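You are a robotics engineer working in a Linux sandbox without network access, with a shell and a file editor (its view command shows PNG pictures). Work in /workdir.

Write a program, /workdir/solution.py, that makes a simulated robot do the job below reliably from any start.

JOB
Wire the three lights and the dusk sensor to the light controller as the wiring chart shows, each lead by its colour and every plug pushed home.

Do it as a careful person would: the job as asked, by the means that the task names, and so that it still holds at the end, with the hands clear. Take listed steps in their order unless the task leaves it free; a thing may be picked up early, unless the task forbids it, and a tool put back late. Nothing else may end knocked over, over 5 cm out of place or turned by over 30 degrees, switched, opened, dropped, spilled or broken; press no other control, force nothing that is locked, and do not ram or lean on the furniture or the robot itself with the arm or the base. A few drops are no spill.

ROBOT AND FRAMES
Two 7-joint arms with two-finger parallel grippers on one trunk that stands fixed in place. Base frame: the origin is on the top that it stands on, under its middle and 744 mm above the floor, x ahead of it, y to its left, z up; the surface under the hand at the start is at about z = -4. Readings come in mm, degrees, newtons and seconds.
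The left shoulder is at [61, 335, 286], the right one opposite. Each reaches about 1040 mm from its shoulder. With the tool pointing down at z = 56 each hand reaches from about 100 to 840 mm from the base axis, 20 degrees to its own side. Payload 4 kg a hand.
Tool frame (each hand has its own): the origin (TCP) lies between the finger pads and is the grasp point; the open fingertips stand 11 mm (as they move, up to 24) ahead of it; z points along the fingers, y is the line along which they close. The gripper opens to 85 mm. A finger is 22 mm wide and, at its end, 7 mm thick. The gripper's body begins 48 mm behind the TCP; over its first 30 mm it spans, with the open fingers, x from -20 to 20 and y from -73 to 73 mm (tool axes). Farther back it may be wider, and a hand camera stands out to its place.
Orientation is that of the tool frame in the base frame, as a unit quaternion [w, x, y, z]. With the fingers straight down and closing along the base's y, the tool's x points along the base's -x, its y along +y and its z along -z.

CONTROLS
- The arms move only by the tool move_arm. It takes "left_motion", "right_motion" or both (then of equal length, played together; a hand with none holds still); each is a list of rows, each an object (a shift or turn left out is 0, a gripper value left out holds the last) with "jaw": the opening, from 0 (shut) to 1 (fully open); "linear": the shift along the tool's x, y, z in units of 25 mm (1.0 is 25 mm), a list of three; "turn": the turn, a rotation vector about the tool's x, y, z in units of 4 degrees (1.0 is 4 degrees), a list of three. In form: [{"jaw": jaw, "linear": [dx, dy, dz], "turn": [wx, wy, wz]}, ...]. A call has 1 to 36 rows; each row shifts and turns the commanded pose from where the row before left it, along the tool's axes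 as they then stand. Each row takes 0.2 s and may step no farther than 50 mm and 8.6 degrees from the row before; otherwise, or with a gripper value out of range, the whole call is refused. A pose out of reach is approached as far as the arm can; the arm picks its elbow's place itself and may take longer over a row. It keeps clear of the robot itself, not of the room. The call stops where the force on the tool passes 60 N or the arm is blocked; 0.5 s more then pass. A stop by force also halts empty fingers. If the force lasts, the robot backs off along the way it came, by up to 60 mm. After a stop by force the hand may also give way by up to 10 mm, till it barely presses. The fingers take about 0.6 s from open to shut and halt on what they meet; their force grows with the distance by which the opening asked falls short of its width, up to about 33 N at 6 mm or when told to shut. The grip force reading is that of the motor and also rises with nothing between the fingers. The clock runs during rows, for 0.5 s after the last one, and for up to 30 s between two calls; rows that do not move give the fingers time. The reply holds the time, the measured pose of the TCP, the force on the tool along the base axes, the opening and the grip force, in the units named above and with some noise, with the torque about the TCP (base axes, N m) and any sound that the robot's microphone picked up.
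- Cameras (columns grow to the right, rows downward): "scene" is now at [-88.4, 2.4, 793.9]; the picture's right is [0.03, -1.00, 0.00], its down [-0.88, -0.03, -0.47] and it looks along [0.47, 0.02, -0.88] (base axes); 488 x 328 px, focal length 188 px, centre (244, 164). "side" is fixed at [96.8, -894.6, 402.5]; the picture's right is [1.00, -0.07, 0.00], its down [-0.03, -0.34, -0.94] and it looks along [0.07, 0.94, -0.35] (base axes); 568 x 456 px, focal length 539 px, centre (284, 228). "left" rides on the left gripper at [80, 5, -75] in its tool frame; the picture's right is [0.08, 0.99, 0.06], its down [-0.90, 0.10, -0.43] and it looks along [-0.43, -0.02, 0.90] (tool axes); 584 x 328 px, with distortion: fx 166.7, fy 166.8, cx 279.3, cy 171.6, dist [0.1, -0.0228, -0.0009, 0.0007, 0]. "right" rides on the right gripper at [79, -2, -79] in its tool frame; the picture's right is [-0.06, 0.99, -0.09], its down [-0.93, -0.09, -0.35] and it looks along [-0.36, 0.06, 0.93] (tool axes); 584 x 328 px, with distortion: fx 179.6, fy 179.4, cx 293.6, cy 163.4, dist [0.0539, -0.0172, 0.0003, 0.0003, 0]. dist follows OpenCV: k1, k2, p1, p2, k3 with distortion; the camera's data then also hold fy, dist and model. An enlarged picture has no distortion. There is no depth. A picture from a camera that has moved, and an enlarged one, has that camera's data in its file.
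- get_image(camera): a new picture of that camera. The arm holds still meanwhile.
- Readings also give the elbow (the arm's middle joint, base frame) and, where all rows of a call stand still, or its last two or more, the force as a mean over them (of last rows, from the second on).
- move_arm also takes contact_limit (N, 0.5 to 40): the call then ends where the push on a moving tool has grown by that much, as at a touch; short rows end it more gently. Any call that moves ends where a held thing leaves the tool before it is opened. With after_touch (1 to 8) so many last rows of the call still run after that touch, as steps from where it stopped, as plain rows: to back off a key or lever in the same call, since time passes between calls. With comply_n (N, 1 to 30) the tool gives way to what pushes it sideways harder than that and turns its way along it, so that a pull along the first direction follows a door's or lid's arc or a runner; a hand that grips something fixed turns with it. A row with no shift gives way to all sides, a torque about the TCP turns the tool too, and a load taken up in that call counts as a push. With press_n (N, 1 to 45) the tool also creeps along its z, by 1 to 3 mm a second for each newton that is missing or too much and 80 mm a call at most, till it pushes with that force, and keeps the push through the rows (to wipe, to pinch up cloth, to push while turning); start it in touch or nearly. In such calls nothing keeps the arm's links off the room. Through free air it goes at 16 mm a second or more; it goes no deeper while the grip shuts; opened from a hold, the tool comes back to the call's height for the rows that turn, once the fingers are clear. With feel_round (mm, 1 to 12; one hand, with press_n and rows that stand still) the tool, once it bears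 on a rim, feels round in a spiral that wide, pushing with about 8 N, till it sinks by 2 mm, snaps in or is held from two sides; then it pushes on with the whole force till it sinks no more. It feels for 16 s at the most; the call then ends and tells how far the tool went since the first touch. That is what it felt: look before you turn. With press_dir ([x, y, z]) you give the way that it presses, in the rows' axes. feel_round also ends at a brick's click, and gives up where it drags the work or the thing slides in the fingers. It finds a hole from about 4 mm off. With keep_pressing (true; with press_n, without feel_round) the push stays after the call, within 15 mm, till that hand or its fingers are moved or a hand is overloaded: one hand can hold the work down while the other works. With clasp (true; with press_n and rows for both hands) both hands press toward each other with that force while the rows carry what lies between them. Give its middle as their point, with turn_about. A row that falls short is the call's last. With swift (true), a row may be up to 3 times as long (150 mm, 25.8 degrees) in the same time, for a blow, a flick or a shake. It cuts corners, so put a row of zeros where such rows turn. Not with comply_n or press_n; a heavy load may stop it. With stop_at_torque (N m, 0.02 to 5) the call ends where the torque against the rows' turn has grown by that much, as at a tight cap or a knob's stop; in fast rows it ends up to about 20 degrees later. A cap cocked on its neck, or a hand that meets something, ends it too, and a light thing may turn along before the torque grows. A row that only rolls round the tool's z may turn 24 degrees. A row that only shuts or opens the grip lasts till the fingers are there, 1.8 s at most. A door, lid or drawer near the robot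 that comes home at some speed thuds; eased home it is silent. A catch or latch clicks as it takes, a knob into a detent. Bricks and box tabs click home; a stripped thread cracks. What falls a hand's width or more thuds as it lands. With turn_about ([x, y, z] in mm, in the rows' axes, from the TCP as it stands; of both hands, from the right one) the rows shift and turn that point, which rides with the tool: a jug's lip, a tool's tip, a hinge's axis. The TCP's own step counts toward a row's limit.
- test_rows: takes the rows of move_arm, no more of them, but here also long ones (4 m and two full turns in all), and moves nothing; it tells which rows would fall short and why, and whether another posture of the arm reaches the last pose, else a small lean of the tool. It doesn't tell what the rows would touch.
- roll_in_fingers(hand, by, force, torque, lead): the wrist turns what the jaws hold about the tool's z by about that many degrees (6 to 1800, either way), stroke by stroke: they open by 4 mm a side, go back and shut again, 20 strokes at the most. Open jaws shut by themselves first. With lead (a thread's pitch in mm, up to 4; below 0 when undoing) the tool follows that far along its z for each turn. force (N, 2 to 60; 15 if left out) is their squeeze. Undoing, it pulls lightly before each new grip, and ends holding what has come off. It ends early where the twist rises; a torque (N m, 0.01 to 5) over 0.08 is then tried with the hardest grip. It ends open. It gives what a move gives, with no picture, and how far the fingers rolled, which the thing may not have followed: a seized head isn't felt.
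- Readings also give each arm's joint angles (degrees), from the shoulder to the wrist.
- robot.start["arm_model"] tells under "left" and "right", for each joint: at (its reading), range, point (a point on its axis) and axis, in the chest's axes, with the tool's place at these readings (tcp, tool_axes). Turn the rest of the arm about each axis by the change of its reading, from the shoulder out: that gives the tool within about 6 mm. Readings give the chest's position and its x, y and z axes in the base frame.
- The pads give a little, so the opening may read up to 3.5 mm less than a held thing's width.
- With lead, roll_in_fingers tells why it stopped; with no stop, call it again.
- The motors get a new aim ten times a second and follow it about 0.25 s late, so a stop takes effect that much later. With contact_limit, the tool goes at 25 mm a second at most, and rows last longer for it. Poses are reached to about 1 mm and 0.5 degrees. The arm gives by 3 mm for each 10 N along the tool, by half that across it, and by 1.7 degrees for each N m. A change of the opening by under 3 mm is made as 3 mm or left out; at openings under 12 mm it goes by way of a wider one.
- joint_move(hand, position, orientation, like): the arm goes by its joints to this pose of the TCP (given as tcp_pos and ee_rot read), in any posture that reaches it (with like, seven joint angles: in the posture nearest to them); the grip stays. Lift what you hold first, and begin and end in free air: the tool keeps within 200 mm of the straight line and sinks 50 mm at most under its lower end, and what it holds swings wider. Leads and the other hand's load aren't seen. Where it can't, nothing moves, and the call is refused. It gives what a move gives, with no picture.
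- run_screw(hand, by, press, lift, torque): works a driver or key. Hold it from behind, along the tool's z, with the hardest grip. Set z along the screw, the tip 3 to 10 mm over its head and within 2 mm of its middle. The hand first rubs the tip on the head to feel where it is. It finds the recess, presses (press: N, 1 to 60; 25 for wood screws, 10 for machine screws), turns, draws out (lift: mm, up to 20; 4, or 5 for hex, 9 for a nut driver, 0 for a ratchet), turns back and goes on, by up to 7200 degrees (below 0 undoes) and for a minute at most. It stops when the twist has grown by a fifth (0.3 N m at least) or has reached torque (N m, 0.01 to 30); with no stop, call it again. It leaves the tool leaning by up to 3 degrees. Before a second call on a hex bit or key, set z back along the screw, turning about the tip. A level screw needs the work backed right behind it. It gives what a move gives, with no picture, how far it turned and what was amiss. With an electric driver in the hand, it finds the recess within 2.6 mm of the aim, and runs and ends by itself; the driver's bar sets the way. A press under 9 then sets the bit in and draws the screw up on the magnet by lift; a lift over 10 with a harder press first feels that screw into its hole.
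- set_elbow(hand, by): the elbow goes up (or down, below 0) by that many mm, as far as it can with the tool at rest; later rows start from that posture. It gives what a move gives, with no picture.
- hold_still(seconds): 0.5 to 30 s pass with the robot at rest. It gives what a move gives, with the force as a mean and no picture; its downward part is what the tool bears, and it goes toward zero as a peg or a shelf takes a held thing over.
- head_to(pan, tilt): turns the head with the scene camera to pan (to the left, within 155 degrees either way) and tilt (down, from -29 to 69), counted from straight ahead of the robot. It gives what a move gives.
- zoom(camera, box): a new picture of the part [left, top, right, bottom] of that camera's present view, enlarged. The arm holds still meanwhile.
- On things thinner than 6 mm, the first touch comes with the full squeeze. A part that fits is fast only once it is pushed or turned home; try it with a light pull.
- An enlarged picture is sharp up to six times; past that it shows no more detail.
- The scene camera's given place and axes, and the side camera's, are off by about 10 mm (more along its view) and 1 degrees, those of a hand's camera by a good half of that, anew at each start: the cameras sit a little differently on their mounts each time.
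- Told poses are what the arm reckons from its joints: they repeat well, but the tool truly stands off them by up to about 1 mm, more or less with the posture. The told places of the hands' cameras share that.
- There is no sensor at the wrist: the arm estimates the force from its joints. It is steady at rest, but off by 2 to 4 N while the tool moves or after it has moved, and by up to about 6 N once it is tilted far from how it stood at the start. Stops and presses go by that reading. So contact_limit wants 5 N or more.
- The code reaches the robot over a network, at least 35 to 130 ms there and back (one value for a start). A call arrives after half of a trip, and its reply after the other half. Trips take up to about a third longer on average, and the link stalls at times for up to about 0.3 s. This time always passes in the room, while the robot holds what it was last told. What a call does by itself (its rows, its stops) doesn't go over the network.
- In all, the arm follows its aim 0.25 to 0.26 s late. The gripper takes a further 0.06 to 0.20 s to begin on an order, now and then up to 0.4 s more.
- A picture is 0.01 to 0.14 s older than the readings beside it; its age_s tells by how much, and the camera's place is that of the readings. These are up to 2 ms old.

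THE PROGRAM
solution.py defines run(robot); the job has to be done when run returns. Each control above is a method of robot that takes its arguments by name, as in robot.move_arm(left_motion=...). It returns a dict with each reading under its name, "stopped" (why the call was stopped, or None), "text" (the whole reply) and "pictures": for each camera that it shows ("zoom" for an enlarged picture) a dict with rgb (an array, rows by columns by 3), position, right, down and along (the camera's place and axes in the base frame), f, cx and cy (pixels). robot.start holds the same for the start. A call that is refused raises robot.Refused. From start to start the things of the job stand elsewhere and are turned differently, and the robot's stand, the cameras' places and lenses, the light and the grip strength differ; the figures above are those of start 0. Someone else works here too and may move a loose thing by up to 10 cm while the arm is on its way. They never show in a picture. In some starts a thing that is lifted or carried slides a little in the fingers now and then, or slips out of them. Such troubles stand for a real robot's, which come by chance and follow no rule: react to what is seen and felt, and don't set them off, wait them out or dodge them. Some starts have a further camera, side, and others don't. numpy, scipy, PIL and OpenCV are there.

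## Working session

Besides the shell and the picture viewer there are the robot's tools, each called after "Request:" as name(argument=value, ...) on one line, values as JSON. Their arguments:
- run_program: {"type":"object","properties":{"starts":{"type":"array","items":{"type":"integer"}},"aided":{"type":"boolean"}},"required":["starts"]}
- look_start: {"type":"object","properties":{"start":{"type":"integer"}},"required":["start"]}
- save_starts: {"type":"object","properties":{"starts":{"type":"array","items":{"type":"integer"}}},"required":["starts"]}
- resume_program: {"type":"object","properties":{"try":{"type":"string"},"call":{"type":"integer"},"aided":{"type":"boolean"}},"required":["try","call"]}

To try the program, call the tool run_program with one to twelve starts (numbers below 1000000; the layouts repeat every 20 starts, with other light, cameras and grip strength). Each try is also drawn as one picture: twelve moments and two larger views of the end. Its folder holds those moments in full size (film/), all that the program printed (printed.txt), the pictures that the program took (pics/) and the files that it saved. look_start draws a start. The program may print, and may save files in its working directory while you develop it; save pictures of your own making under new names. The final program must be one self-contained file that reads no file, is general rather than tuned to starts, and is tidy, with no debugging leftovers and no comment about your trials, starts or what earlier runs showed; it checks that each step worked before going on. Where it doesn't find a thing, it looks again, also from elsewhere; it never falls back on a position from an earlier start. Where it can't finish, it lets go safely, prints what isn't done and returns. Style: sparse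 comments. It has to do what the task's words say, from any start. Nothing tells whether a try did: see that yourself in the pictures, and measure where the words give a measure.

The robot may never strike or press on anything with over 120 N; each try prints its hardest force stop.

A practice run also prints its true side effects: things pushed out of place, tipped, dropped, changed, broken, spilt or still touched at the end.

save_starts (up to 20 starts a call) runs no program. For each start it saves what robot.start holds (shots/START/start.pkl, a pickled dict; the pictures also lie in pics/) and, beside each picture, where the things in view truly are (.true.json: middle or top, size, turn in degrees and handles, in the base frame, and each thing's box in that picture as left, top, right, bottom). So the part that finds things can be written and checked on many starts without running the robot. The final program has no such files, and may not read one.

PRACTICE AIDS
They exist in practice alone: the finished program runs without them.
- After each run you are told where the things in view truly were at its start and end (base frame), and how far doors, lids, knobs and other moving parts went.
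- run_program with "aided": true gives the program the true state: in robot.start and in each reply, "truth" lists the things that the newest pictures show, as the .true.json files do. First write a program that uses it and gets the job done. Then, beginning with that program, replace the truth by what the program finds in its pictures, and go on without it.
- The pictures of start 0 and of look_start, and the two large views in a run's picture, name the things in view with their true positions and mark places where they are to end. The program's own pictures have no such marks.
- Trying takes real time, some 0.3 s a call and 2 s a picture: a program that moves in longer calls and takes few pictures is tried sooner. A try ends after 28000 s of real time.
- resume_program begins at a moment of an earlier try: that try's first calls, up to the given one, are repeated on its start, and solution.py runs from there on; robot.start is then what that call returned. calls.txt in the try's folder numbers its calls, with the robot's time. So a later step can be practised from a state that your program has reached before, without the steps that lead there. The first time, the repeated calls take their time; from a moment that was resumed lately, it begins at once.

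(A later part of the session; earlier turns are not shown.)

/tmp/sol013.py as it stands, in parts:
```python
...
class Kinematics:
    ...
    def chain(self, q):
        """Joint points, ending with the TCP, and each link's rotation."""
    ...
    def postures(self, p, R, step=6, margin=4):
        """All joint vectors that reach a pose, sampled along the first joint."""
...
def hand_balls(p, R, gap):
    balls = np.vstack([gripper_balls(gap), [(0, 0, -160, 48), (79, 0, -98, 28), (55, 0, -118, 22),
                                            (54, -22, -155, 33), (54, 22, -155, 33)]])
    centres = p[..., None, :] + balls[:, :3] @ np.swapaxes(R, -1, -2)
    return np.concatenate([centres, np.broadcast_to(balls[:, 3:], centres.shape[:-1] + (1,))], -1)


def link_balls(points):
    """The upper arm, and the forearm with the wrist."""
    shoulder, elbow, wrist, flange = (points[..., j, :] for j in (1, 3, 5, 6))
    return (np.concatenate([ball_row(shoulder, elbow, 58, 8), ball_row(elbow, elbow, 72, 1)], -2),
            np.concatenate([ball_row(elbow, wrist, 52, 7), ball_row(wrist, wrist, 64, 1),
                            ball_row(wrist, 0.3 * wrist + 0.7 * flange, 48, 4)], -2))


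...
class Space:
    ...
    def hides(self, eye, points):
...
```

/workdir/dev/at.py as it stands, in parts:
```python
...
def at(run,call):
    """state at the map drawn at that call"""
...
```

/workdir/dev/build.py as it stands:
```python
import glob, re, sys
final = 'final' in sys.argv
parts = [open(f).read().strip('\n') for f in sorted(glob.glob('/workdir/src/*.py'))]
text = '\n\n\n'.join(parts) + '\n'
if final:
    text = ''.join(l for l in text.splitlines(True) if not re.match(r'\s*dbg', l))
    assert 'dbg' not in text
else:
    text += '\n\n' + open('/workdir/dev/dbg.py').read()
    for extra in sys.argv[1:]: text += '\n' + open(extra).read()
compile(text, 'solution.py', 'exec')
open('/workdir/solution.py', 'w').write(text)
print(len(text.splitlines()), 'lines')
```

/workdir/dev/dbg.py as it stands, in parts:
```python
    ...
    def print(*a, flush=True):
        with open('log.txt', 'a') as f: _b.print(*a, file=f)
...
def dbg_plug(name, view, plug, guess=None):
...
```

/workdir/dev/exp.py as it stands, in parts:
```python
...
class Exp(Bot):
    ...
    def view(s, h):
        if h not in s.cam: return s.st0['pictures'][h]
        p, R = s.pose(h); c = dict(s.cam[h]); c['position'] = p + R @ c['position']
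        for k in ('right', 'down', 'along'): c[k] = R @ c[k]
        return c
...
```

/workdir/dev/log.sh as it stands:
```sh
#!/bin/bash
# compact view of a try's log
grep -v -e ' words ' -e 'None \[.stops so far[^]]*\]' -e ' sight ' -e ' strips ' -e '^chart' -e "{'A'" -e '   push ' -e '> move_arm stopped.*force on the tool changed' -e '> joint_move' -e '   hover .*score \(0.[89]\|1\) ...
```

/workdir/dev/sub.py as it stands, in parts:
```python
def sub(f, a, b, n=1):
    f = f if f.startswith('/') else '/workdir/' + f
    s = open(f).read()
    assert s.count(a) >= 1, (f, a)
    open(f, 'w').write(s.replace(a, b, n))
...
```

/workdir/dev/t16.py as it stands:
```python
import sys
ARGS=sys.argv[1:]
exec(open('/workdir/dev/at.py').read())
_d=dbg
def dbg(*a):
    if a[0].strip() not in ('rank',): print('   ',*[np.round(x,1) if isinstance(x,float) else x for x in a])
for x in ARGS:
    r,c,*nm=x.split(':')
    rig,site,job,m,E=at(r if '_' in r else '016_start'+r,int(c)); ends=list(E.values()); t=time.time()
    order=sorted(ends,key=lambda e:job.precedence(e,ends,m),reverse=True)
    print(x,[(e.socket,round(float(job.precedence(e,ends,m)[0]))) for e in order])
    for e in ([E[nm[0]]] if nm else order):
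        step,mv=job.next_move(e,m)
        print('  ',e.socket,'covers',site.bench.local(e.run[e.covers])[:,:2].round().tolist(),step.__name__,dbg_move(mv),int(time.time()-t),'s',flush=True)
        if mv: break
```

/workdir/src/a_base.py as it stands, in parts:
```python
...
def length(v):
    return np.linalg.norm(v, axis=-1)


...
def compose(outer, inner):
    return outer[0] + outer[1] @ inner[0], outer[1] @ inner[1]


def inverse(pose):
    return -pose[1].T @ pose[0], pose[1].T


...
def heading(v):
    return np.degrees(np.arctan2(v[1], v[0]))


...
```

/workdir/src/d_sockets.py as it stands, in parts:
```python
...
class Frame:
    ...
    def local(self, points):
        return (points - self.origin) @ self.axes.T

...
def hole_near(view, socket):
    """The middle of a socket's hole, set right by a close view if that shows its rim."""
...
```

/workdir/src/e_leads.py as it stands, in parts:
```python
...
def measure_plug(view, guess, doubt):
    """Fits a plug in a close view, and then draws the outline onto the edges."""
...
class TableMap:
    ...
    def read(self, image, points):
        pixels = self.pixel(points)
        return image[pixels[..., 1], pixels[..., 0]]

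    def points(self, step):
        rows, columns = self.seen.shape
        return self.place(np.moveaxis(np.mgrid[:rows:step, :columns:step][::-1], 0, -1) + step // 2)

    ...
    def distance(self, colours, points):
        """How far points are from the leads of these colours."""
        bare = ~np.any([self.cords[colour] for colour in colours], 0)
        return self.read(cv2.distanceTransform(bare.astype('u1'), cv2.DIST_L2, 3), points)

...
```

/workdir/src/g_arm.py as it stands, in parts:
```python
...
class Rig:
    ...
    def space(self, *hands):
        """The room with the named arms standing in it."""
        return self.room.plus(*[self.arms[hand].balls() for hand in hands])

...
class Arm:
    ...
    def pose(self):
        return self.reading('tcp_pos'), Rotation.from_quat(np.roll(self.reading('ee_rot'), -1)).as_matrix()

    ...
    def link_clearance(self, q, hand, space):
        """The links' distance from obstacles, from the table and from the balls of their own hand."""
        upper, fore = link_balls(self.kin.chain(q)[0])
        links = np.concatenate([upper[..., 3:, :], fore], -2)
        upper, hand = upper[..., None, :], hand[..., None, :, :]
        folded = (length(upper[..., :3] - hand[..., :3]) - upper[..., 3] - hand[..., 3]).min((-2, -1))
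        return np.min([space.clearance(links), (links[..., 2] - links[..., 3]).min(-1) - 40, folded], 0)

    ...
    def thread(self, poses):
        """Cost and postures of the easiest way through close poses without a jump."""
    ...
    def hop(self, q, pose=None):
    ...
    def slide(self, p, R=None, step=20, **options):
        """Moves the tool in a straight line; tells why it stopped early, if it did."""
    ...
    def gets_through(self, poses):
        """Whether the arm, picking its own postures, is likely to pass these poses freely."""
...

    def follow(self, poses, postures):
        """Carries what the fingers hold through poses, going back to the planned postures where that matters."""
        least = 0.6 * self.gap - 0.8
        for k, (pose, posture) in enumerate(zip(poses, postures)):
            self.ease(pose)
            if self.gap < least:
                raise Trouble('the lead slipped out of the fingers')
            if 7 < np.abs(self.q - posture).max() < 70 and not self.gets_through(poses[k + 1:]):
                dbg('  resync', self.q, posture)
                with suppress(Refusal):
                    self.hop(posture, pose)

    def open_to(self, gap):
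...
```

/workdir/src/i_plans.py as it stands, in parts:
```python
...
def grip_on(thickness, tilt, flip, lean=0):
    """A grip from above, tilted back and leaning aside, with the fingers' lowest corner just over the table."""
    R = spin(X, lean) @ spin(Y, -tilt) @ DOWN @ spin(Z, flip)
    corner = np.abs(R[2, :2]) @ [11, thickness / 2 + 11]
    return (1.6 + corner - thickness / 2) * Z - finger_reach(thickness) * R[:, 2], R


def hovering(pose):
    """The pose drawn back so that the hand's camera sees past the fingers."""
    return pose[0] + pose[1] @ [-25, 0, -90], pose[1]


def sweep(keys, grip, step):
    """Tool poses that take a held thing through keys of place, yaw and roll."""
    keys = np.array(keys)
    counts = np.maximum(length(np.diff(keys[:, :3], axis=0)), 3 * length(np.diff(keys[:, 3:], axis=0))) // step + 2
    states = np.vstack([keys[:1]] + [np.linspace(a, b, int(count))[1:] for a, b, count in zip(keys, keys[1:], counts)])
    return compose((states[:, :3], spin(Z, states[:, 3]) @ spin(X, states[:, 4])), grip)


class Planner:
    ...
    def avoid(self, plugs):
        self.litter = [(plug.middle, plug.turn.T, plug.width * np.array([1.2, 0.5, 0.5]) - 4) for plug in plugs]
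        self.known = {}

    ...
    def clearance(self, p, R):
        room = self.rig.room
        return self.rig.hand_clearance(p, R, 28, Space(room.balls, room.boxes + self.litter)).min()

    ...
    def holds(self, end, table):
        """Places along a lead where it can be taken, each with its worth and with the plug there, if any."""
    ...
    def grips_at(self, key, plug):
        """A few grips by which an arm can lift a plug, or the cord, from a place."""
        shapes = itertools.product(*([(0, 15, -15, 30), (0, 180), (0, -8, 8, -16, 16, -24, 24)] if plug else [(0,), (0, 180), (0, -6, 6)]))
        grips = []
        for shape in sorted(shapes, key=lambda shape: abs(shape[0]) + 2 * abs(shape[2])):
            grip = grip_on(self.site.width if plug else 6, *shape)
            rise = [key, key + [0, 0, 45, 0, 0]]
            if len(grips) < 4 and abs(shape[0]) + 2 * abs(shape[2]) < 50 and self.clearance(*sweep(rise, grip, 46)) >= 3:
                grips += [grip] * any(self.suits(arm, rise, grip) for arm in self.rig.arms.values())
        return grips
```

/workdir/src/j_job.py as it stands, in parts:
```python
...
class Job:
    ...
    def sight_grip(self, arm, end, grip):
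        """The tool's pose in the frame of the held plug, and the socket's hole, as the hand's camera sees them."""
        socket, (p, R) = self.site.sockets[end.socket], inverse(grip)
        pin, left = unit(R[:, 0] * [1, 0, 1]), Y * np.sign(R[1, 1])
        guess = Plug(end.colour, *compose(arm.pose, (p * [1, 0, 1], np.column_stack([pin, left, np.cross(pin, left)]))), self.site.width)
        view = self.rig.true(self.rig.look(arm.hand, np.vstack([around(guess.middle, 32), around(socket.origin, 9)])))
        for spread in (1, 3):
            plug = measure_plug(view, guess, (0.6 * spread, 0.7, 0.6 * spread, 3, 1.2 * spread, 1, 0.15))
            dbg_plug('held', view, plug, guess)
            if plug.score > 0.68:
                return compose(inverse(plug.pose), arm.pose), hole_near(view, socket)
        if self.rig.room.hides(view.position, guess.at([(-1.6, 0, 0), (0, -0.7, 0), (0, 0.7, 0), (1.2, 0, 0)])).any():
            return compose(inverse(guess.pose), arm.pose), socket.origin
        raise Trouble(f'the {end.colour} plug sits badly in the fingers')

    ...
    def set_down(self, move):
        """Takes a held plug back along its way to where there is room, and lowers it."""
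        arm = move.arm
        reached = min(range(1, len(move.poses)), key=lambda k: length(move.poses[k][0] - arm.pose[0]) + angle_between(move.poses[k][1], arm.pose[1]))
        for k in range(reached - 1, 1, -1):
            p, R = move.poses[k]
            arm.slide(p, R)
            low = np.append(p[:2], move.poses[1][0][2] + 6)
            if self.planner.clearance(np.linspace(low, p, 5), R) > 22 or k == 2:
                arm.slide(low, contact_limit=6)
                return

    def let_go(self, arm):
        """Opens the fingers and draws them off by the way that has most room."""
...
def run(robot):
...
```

View /workdir/dev/m.png

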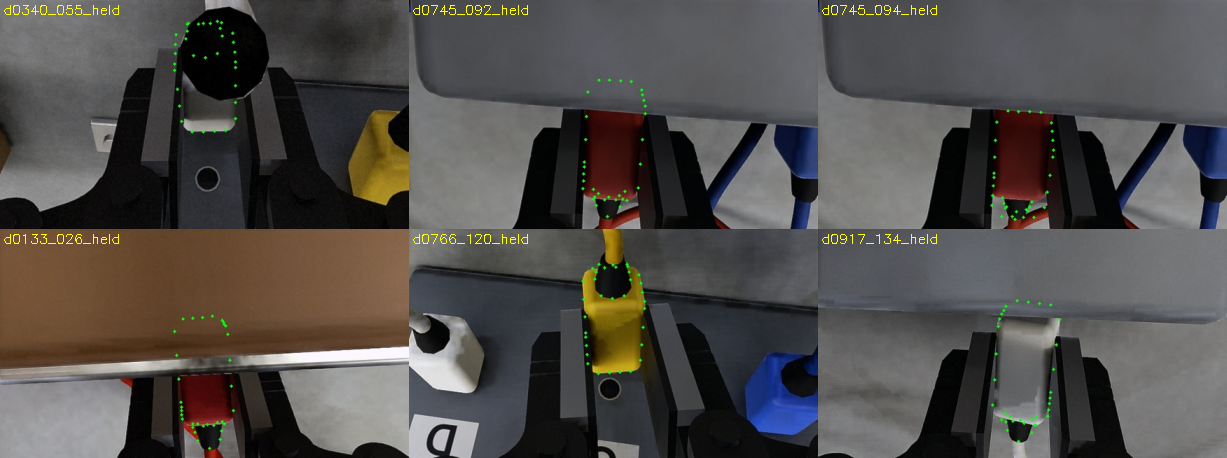

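```bash
cd /workdir && awk -F'[][ ]' '($2>=560 && $2<=830)' runs/028_start269/log.txt | grep -v -e rank -e ' ends ' -e 'None \[.stops so far: [0-9]*.\]$' | sed -e 's/ [0-9]*s\]/]/' -e 's/  */ /g' | awk '/ push /{n++; if(n%3!=0) next} {print}' | cut -c1-150; grep pushed runs/028_start269/log.txt | cut -c1-100
```

```text
[575] snag POST 0.0 False
[575] draw blue POST at 0 P [-273. 181.] > [-121. 107.] swing 0 worth -36 to [-121. 107.] then 175 snag 0 r t30 l0 r0 c32 n9 h72 1
[575] try blue POST draw r t30 l0 r0 c32 n9 h72
[577] hop off right [ 28.7 -1.3 1.1 91.9 29.7 25.3 125.6] [ 8.2 -0.8 -18.7 91.5 28. 24.7 127.2] [-0.1 -0.2 -0. ]
[578] hop off right [ 79.2 0.7 64.6 112.4 97.2 -26.4 137.6] [ 62.4 0.8 47.2 112.4 96.2 -25.6 138.5] [-0.1 -0.3 -0.6]
[580] hover blue score 0.93 fill 1.0 w 16.01 [-2.3 0.3 -0.1] [-0.1 -1. 0.7] true None
[580] beside 0 inf
[585] grip 0 16.4 [-0.7 0.5 1.9] [0.2 0.2 0.1]
[610] snag POST 0.0 True
[610] try blue POST plug l t30F l-0 r-50 c202 n23 h411
[613] hover blue score 0.99 fill 1.0 w 15.97 [-1.2 2.2 -0. ] [ 0.6 0.2 -0.7] true None
[613] beside 0 29.48
[618] grip 0 16.4 [-0.6 0.1 -0.4] [0. 0. 0.1]
[619] resync [ 88.4 35.9 34. 130.7 -6.2 45.3 -144.6] [ 74. 33.1 14.3 130.1 6.3 45.3 -160.5]
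[622] resync [ 88.3 14.9 13.9 134. 19.8 56. -157.6] [ 78. 14.9 1.4 133.6 22.2 57.4 -161.9]
[625] resync [ 85.1 -6.4 -4.2 134.7 27.1 70.4 -145.6] [ 70. -6.2 -17.7 134.4 26.3 69.4 -143.7]
[627] resync [ 70. -18.2 -17.3 132.9 25.8 73.4 -125.9] [ 50. -21.1 -29.3 132.7 22.1 69.2 -116. ]
[629] resync [ 59.7 -31.2 -17. 129.7 22.1 73.1 -97.3] [ 50. -33. -20.4 129.8 19. 70.5 -90.2]
[631] resync [ 58.6 -39.9 -8.8 125. 18.9 74.5 -72.4] [ 46. -41.2 -10.6 124.9 13.4 71.5 -61.3]
[633] resync [ 54.3 -44.2 0.4 118.5 12.6 76.1 -45.1] [ 42. -44.1 -0.1 118.4 5.9 74.3 -33.3]
[635] resync [ 40.2 -51.1 7.8 123. 5.7 73.5 -30.6] [ 18. -48.5 9.6 123. -6.7 73.8 -7. ]
[637] resync [ 18.1 -52.6 20.5 126.5 -4.4 73. -4.1] [ -2. -46.4 22.6 126.5 -14.7 76.9 18.2]
[639] resync [ 1. -46.9 36.7 128.8 -11.4 74.9 21.5] [-18. -37.7 36.2 128.7 -19.3 80.6 41.5]
[641] resync [-11.4 -34.6 53.2 129.7 -17.1 77.7 46.2] [-34. -21.8 47.4 129.5 -23.8 85.9 66.3]
[643] resync [-26.2 -8.7 70.6 128.9 -26.3 88.4 80.6] [-54. -3.2 47.5 128.6 -28.2 92. 87.1]
[645] resync [-60.3 11.5 52.3 126.6 -32.2 96.4 98.5] [-66. 10.3 44.8 126.4 -32. 95.1 96.3]
[648] resync [-68.4 26.7 39.1 132.6 -38.1 84.4 112.6] [-74. 25.2 31.1 132.3 -37.2 81.9 109.1]
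[652] resync [-71.9 51.2 21.4 131.3 -50.6 68.1 125.9] [-62. 54.9 35.3 131.3 -53.8 77.7 132.9]
[655] held blue score 0.83 fill 1.0 w 16.06 [-0.6 0.5 0.3] [ 0.2 0.1 -0.7] true None
[655] hole 0.01 [ 0. -0.3 -2.2]
[659] push 13.54 short 7.34 F [-0.1 1.5 2.9] turn 0.62
[662] push 31.59 short 5.56 F [-0.1 1. 4.4] turn 0.36
[665] push 39.78 short 5.06 F [ 0.1 -2.4 10.7] turn 0.61
[668] push 45.01 short 3.86 F [ 0.1 -2.7 13.4] turn 0.64
[669] > move_arm stopped in row 2 (left hand): the arm was blocked; the commanded pose is now the measured one ['stops so far: 1', 'stopped in row 2 (
[669] pushed 45.01 short 3.86 snap 0 off [1.6 1. ] strength 45.79
[674] held blue score 0.84 fill 1.0 w 16.06 [-0. -0.2 0.2] [-0.3 0.1 -0.6] true None
[674] hole 0.01 [-0. -2.4 -2.9]
[677] > move_arm stopped in row 3 (left hand): it sank and bears again, or is held from two sides; the commanded pose is now the measured one ['the le
[679] push 25.78 short 6.23 F [ 0.1 -2.7 2.8] turn 0.21
[682] push 37.7 short 4.93 F [ 0. -0.8 8.6] turn 0.64
[685] push 43.35 short 3.82 F [ 0.1 -1.7 12.1] turn 0.76
[688] > move_arm stopped in row 2 (left hand): the arm was blocked; the commanded pose is now the measured one ['stops so far: 2', 'stopped in row 2 (
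[688] pushed 45.72 short 3.73 snap 0 off [1.2 1.8] strength 47.28
[693] held blue score 0.82 fill 1.0 w 16.04 [0.2 0.1 0.1] [ 0. 0. -0.9] true None
[693] hole 0.01 [ 0. -3. 0.3]
[696] > move_arm stopped in row 3 (left hand): it sank and bears again, or is held from two sides; the commanded pose is now the measured one ['the le
[696] push 0.49 short 5.82 F [-0. 0.1 0. ] turn 3.42
[699] push 28.61 short 6.01 F [ 0.2 -3.1 -0.2] turn 0.32
[702] push 38.61 short 3.64 F [ 0.1 -0.9 9.5] turn 0.61
[705] push 45.0 short 3.64 F [ 0. -0.6 12.6] turn 0.75
[706] pushed 46.75 short 3.54 snap 0 off [1.5 1.9] strength 48.7
[726] > move_arm None ['left hand out of reach, approached as far as the arm can: row 6 (row 6: joint 4 at its end (1 is at the shoulder); short by 17
[727] > move_arm None ['heard: thud', 'stops so far: 2']
[741] snag POST 0.0 False
[741] draw blue POST at 0 P [-131. 117.] > [-107. 9.] swing 45 worth 22 to [-107. 9.] then 144 snag 0 r t0 l0 r0 c41 n8 h70 2
[741] try blue POST draw r t0 l0 r0 c41 n8 h70
[744] hover blue score 0.99 fill 1.0 w 16.27 [-1. -0. 0.] [ 0.9 -0.2 0.5] true None
[744] beside 0 41.51
[749] grip 0 16.4 [-0.2 0.1 1.3] [ 0.2 -0.3 -0.2]
[751] resync [ 66.2 44.3 -17.2 90.2 16.1 47.9 151.1] [ 62. 45.8 -24.7 89.8 23.2 49.5 145.5]
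[773] snag POST 0.0 True
[773] try blue POST plug l t15F l-0 r-45 c165 n21 h335
[776] hover blue score 0.99 fill 1.0 w 16.05 [-1.3 0.4 -0. ] [0.3 0.3 0.8] true None
[776] beside 1 12.86
[781] grip 4.05 16.4 [0. 0. 0.4] [0.1 0.3 4.2]
[782] resync [ 78.5 27.3 8.6 129.7 12.9 34.1 -144. ] [ 70. 27.5 -2.4 129.4 20.6 35.5 -152.4]
[785] resync [ 65.3 10.9 -4.1 133. 19.2 46.1 -133.4] [ 58. 11.2 -12.1 132.8 20.8 46.4 -135.2]
[787] resync [ 56.7 2.4 -9.7 132.9 17.8 52.5 -121.5] [ 46. 2.8 -20.8 132.6 18.5 52.7 -122.1]
[788] hop off left [ 46. 2.8 -20.8 132.6 18.5 52.7 -122.1] [ 56.8 2.4 -9.7 132.9 17.8 52.5 -121.5] [-0.6 -0.2 -0.4]
[789] resync [ 54.6 -5.9 -7.7 131.6 16.1 59.6 -107.6] [ 30. -6.3 -29.3 131.1 13.7 58.5 -103.3]
[791] resync [ 29.7 -14.4 -21.7 128.6 10.9 65.1 -85.9] [ 10. -17.1 -34.9 128.4 6. 63.8 -76.7]
[793] resync [ 12.7 -22.4 -23.9 124.8 5.6 70.6 -61.2] [ -2. -25.6 -30.9 124.8 0.5 70. -51.4]
[795] resync [ 1.8 -27.8 -20.5 120.4 2.3 76. -39. ] [-18. -32.2 -27. 120.3 -5.2 76.5 -23.9]
[797] resync [ -7.7 -35.9 -4.7 127.5 -9.4 72.1 -8.7] [-22. -36.6 -8.5 127.2 -14.6 74.6 2.8]
[799] resync [-13.2 -34.1 14.6 132.2 -16.6 73.3 19.6] [-26. -32.4 10.1 131.9 -20.1 76.5 29. ]
[801] resync [-17.9 -22.1 34.2 134. -20.9 78.8 49.4] [-30. -19.5 27.4 133.8 -22.7 81.4 55.6]
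[803] resync [-28.3 -0.5 45.2 133. -23.4 88.3 80.6] [-54. 0.5 19.3 132.3 -23.9 88.5 80.8]
[804] hop off left [-54. 0.5 19.3 132.3 -23.9 88.5 80.8] [-28.3 -0.7 45.2 133. -23.4 88.2 80.5] [ 0.2 -0.3 0.1]
[805] resync [-36.9 20.5 45.5 129.5 -23.1 95.9 100.3] [-70. 17. 3.1 128.3 -21.9 89.9 86.2]
[812] brace 40.79 42.08
[813] brace 42.06 45.73
[815] held blue score 0.82 fill 1.0 w 15.78 [-0.1 -0.5 -0.3] [ 1.2 1.7 -0.3] true None
[815] hole 0.01 [ 0. -0.6 -1.8]
[818] push 4.55 short 8.19 F [ 0. -0.8 -0.2] turn 0.21
[821] push 18.23 short 3.07 F [ 0. -0. -0.8] turn 0.44
[822] > move_arm None ['heard: snap', 'stops so far: 2']
[823] pushed 31.29 short 0.65 snap 1 off [-0.7 0.6] strength 44.72
[113 162s]   pushed 34.49 short 0.39 snap 1 off [-2.4  0.8] strength 49.11
[208 302s]   pushed 24.61 short 0.28 snap 1 off [-0.6  0.5] strength 46.25
[265 380s]   pushed 26.21 short 0.04 snap 1 off [-1.4  1.4] strength 38.35
[320 451s]   pushed 30.8 short -0.82 snap 1 off [-0.6  0.1] strength 52.06
[459 665s]   pushed 31.77 short -0.47 snap 1 off [0.2 0.4] strength 41.02
[555 799s]   pushed 27.92 short 0.41 snap 1 off [-0.2  0.7] strength 45.23
[669 1006s]   pushed 45.01 short 3.86 snap 0 off [1.6 1. ] strength 45.79
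[688 1036s]   pushed 45.72 short 3.73 snap 0 off [1.2 1.8] strength 47.28
[706 1061s]   pushed 46.75 short 3.54 snap 0 off [1.5 1.9] strength 48.7
[823 1261s]   pushed 31.29 short 0.65 snap 1 off [-0.7  0.6] strength 44.72
[869 1325s]   pushed 31.39 short -0.44 snap 1 off [-0.2  0.8] strength 56.08
```

```bash
cd /workdir && cat > dev/t31.py <<'EOF'
exec(open('/workdir/dev/at.py').read())
rig,site,job,m,E=at('028_start277',481)
arm=rig.arms['right']; sp=rig.space(arm.other)
for q in [[62,-76.2,25.2,118.5,13.2,89.4,138.4],[63.3,-81.8,26.2,122.1,18,91,137.5],[54,-76.8,34.1,122.3,14.2,87.3,150.5],[50,-78.6,40.9,125.6,17.9,85.8,157.5],[84.9,-93.1,6.9,124.6,24.6,105,110]]:
    q=np.array(q); up,fore=link_balls(arm.kin.chain(q)[0]); hb=hand_balls(*arm.kin.pose(q),16)
    f=cdist(up[:,:3],hb[:,:3])-up[:,3:]-hb[:,3]
    print(arm.kin.pose(q)[0],'link',arm.link_clearance(q,hb,sp).round(),'folded',f.min().round(),np.unravel_index(f.argmin(),f.shape),len(hb),'hand-stand',(rig.stand.distance(hb[:,:3])-hb[:,3]).round()[-9:],rig.stand.clearance(hb).round())
EOF
python3 dev/t31.py; grep -h refused runs/028_*/log.txt | wc -l; grep -h -A1 resync runs/028_*/log.txt | grep -c resync
```

```text
[ 176.2 -370.3  382. ] link 39.0 folded 39.0 (np.int64(2), np.int64(26)) 30 hand-stand [103.  96. 112. 148. 142.  69. 104. 126. 129.] 69.0
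[ 178.7 -388.5  344.4] link 16.0 folded 16.0 (np.int64(2), np.int64(26)) 30 hand-stand [ 97.  79.  95. 132. 124.  51.  85. 111. 107.] 51.0
[ 178.1 -388.3  344.8] link 19.0 folded 19.0 (np.int64(2), np.int64(26)) 30 hand-stand [ 96.  79.  95. 132. 124.  51.  85. 111. 107.] 51.0
[ 180.1 -406.3  306.9] link 9.0 folded 9.0 (np.int64(2), np.int64(26)) 30 hand-stand [ 99.  69.  83. 121. 110.  41.  74. 102.  89.] 41.0
[ 180.6 -406.3  307.2] link -12.0 folded -12.0 (np.int64(2), np.int64(26)) 30 hand-stand [ 99.  70.  83. 121. 111.  42.  74. 102.  90.] 42.0
5
97
```

```bash
cd /workdir && for d in runs/028_*; do echo -n "$(basename $d | cut -c10-):$(grep -c ' try .* [lr] t' $d/log.txt)/$(tail -3 $d/log.txt | grep -o '^\[[0-9]* [0-9]*s' | tail -1 | cut -d' ' -f2) "; done; echo; bash dev/log.sh 028_start273 130 | grep -v snag.*[eu]e$ | head -70
```

```text
261:14/1354s 266:18/1302s 267:16/1050s 268:11/1020s 269:15/1461s 270:9/728s 272:21/1329s 273:23/1630s 274:15/1270s 275:16/1114s 276:16/1473s 277:25/1706s 
[99] try red STEP plug r t35 l0 r50 c160 n14 h85
[164] try red A plug r t20 l0 r5 c61 n12 h87
[167] beside 2 3.82
a cord lies over the red plug
[194] snag A 0.0 False
[194] draw red A at 79 C [-134 -93] > [-105 13] s-8 w65 to [-117 -66] then 66 snag 0 r t0 l0 c36 n8 h65 1
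[240] try red A plug r t15 l0 r5 c55 n13 h91
[300] snag SPOT 0.0 False
[300] draw white SPOT at 0 P [-33 -254] > [-87 -226] s0 w98 to [-87 -226] then 22 snag 0 l t0 l24 c30 n7 h70 1
[343] try white SPOT plug r t10 l8 r-8 c94 n12 h89
[399] snag D 90.86 False
[399] draw white D at 222 C [-140 54] > [-77 -260] s8 w26 to [-97 -38] then 29 snag 0 r t0 l0 c37 n12 h65 1
[446] try white D plug r t20 l0 r5 c46 n12 h87
[503] try yellow SENSOR plug l t20 l0 c45 n11 h88
[507] beside 2 1.91
a cord lies over the yellow plug
[534] snag POST 0.0 False
[534] draw blue POST at 186 C [-218 -45] > [-140 -196] s-14 w-56 to [-226 -31] then 128 snag 0 r t0 l-6 c20 n9 h66 1
[581] try blue POST plug l t20 l0 r-30 c125 n25 h362
[656] try blue B plug r t20 l0 c50 n11 h87
the blue plug was not gripped well
[695] snag B 148.25 False
[695] draw blue B at 71 C [-152 -39] > [-89 51] s-16 w86 to [-116 -15] then 61 snag 0 r t0 l0 c47 n8 h65 1
[741] try blue B plug r t20 l0 r5 c77 n12 h92
[801] try yellow SENSOR plug l t20 l0 r-10 c48 n11 h90
a cord lies over the yellow plug
[833] snag SENSOR 0.0 False
[833] draw yellow SENSOR at 53 C [-138 -198] > [-131 -138] s-9 w104 to [-132 -192] then 39 snag 0 l t0 l0 c26 n7 h65 1
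[876] try yellow SENSOR plug l t15 l0 r-5 c51 n11 h87
a cord lies over the yellow plug
[909] snag SENSOR 0.0 False
[909] draw yellow SENSOR at 226 C [-239 -30] > [-209 22] s9 w129 to [-135 -185] then 43 snag 0 r t0 l6 c62 n7 h66 1
[952] try yellow SENSOR plug r t20 l0 r-20 c65 n11 h84
[1008] snag C 220.28 False
[1008] draw yellow C at 334 C [-128 -159] > [-67 -391] s0 w-83 to [-151 -69] then 36 snag 0 l t0 l0 c42 n11 h65 1
[1051] try yellow C plug r t10 l8 r-13 c117 n11 h89
a cord lies over the yellow plug
[1077] snag C 0.98 False
[1077] draw yellow C at 151 C [-172 -297] > [-98 -450] s7 w42 to [-145 -306] then 55 snag 0 l t0 l0 c73 n9 h65 1
[1118] try yellow C plug l t10 l0 r20 c54 n12 h84
[1178] stray red 0.55 0.0
[1178] stray blue 14.72 14.72
[1178] stray yellow 97.68 97.68
[1178] stray white 70.03 70.03
[1179] clear red 212 [-176 52] > [-78 -18] w-303 r t0 l-6 c49 n8 h66
[1223] stray red 15.59 15.62
[1223] stray blue 17.24 17.24
[1223] stray yellow 101.14 101.14
[1223] stray white 70.03 70.03
```

```bash
cd /workdir && cat dev/sub.py && cp -r src dev/src_028 && python3 - <<'EOF'
exec(open('dev/sub.py').read())
sub(J,'''        for spread in (1, 3):
            plug = measure_plug(view, guess, (0.6 * spread, 0.7, 0.6 * spread, 3, 1.2 * spread, 1, 0.15))
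            dbg_plug('held', view, plug, guess)
            if plug.score > 0.68:
                return compose(inverse(plug.pose), arm.pose), hole_near(view, socket)
        if self.rig.room.hides(view.position, guess.at([(-1.6, 0, 0), (0, -0.7, 0), (0, 0.7, 0), (1.2, 0, 0)])).any():
            return compose(inverse(guess.pose), arm.pose), socket.origin
''','''        plug = measure_plug(view, guess, (0.6, 0.7, 0.6, 3, 1.2, 1, 0.15))
        dbg_plug('held', view, plug, guess)
        if plug.score > 0.7:
            return compose(inverse(plug.pose), arm.pose), hole_near(view, socket)
        # In a fitting's shadow, or behind it, the plug is taken to sit as it was gripped.
        rims = guess.at([(-1.6, 0, 0), (0, -0.7, 0), (0, 0.7, 0), (1.2, 0, 0)])
        if plug.score > 0.52 and length(plug.tail - guess.tail) < 2.5 or self.rig.room.hides(view.position, rims).any():
            return compose(inverse(guess.pose), arm.pose), socket.origin
''')
sub(G,'''(links[..., 2] - links[..., 3]).min(-1) - 40, folded], 0)''','''(links[..., 2] - links[..., 3]).min(-1) - 40, folded - 14], 0)''')
sub(G,'''            if 7 < np.abs(self.q - posture).max() < 70 and not self.gets_through(poses[k + 1:]):
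                dbg('  resync', self.q, posture)
                with suppress(Refusal):
                    self.hop(posture, pose)
''','''            self.steer(posture, poses[k + 1:])
''')
sub(G,'''    def follow(self, poses, postures):
        """Carries what the fingers hold through poses, going back to the planned postures where that matters."""
''','''    def steer(self, posture, ahead):
        """Goes back to the planned posture, with the tool at rest, where that matters for the poses ahead."""
        if 7 < np.abs(self.q - posture).max() < 70 and not self.gets_through(ahead):
            dbg('  resync', self.q, posture)
            with suppress(Refusal):
                self.hop(posture, self.aim)

    def follow(self, poses, postures):
        """Carries what the fingers hold through poses."""
''')
sub(J,'''                arm.slide(low, contact_limit=6)
                return
''','''                arm.slide(low, contact_limit=6)
                return
            arm.steer(move.postures[k], move.poses[k - 1:1:-1])
''')
sub(I,'''[(0, 15, -15, 30), (0, 180)''','''[(0, 15, -15, 30, -30, 42, -42), (0, 180)''')
EOF
python3 dev/build.py && timeout 560 python3 dev/t16.py 028_start277:446:SPOT 028_start277:446:SENSOR 028_start277:481:SENSOR 028_start277:701:SPOT
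```

```text
def sub(f, a, b, n=1):
    f = f if f.startswith('/') else '/workdir/' + f
    s = open(f).read()
    assert s.count(a) >= 1, (f, a)
    open(f, 'w').write(s.replace(a, b, n))
def between(f,a,b,new):
    s=open(f).read(); i=s.index(a); j=s.index(b,i) if b else len(s); open(f,'w').write(s[:i]+new+s[j:])
A,B,C,D,E,F,G,H,I,J=sorted(__import__('glob').glob('/workdir/src/*.py'))
2264 lines
028_start277:446:SPOT [('SENSOR', -2), ('C', -2), ('SPOT', -2), ('D', -2)]
      snag SPOT 0.0 False
    draw white SPOT at 256 C [-79. -33.] > [-299.   63.] swing 33 worth -193 to [-90. -86.] then 162 snag 0 l t0F l-0 r0 c55 n11 h70 3
   SPOT covers [[-92.0, 99.0], [-100.0, 195.0]] draw_out l t0F l-0 r0 c55 n11 h70 4 s
028_start277:446:SENSOR [('SENSOR', -2), ('C', -2), ('SPOT', -2), ('D', -2)]
      snag SENSOR 0.0 False
    draw yellow SENSOR at 0 P [ -65. -141.] > [-147.    8.] swing 0 worth -119 to [-147.    8.] then 182 snag 2 l t15 l8 r-0 c66 n9 h75 1
   SENSOR covers [[-36.0, 21.0], [-49.0, 72.0], [-65.0, 201.0], [-85.0, 315.0], [-37.0, 24.0], [-65.0, 198.0], [-50.0, 75.0]] draw_out l t15 l8 r-0 c66 n9 h75 16 s
028_start277:481:SENSOR [('SPOT', -1), ('D', -1), ('SENSOR', -2), ('C', -2)]
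      snag SENSOR 0.0 True
   SENSOR covers [[-73.0, 86.0], [-30.0, 318.0], [-26.0, 198.0]] plug_in r t30F l-0 r30 c152 n25 h386 1 s
028_start277:701:SPOT [('SPOT', -1), ('D', -1), ('SENSOR', -2), ('C', -2)]
      snag SPOT 0.0 False
    draw white SPOT at 262 C [-79. -27.] > [-294.   78.] swing 33 worth -177 to [-85. -81.] then 157 snag 0 l t0 l-6 r0 c70 n11 h71 3
   SPOT covers [[-101.0, 120.0]] draw_out l t0 l-6 r0 c70 n11 h71 3 s
```

```bash
cd /workdir && cat > dev/t31.py <<'EOF'
exec(open('/workdir/dev/at.py').read())
rig,site,job,m,E=at('028_start277',446)
P=job.planner; e=E['SPOT']; P.avoid(p for p in m.plugs if p.colour!='white')
print([(k,int(w),bool(p)) for k,w,p in P.holds(e,m)][:12], site.bench.local(e.run[0]), heading(e.plug.pin))
first=np.array([*e.run[0],heading(e.plug.pin),0]); rise=[first,first+[0,0,45,0,0]]
arm=rig.arms['right']
for shape in itertools.product((-30,-36,-42,-48),(0,180),(0,-8,8)):
    grip=grip_on(site.width,*shape); w=sweep(rise,grip,46)
    st=lambda p,R:length(p-length(arm.kin.points[7]-arm.kin.points[5])*R[...,2]-arm.kin.points[1]).round()
    print(shape,P.clearance(*w).round(),P.clearance(*hovering(w)).round(),st(*w),st(*hovering(w))[0],arm.thread(list(zip(*w)))[0])
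EOF
python3 dev/t31.py
```

```text
[(np.int64(15), 54, False), (np.int64(19), 90, False), (np.int64(23), 90, False), (np.int64(27), 90, False), (np.int64(31), 90, False), (np.int64(72), 45, False), (np.int64(76), 81, False), (np.int64(80), 90, False), (np.int64(84), 90, False), (np.int64(88), 90, False), (np.int64(92), 90, False), (np.int64(96), 90, False)] [ -56.3 -282.4    8.5] -95.21467423745955
(-30, 0, 0) -11.0 34.0 [301. 306.] 370.0 46.156116769408555
(-30, 0, -8) -21.0 23.0 [321. 325.] 390.0 32.46002120895048
(-30, 0, 8) 3.0 46.0 [286. 291.] 355.0 57.84631191249994
(-30, 180, 0) -11.0 32.0 [301. 306.] 338.0 48.957397065031344
(-30, 180, -8) -21.0 17.0 [321. 325.] 361.0 36.528839135894856
(-30, 180, 8) 3.0 51.0 [286. 291.] 320.0 58.50249868372305
(-36, 0, 0) -12.0 34.0 [328. 330.] 399.0 32.586417437072036
(-36, 0, -8) -22.0 24.0 [345. 346.] 416.0 20.31329305548843
(-36, 0, 8) 2.0 45.0 [315. 317.] 386.0 44.77072797844938
(-36, 180, 0) -12.0 31.0 [328. 330.] 367.0 34.65588879740645
(-36, 180, -8) -22.0 16.0 [345. 346.] 387.0 23.999427192279054
(-36, 180, 8) 2.0 49.0 [315. 317.] 352.0 42.938511643259616
(-42, 0, 0) -11.0 36.0 [354. 353.] 427.0 29.739568865430023
(-42, 0, -8) -20.0 28.0 [368. 367.] 442.0 26.570154814148957
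(-42, 0, 8) -0.0 45.0 [343. 342.] 416.0 36.98447699904692
(-42, 180, 0) -11.0 33.0 [354. 353.] 395.0 26.876898237079125
(-42, 180, -8) -20.0 19.0 [368. 367.] 413.0 28.38433709367336
(-42, 180, 8) -0.0 49.0 [343. 342.] 382.0 29.33137094842283
(-48, 0, 0) -11.0 39.0 [379. 376.] 455.0 42.0298972605974
(-48, 0, -8) -19.0 32.0 [391. 388.] 467.0 36.440398845193954
(-48, 0, 8) -2.0 46.0 [370. 366.] 446.0 48.876748445918
(-48, 180, 0) -11.0 36.0 [379. 376.] 424.0 34.921854801823436
(-48, 180, -8) -19.0 24.0 [391. 388.] 439.0 36.29590885063128
(-48, 180, 8) -5.0 49.0 [370. 366.] 413.0 33.57232906510754
```

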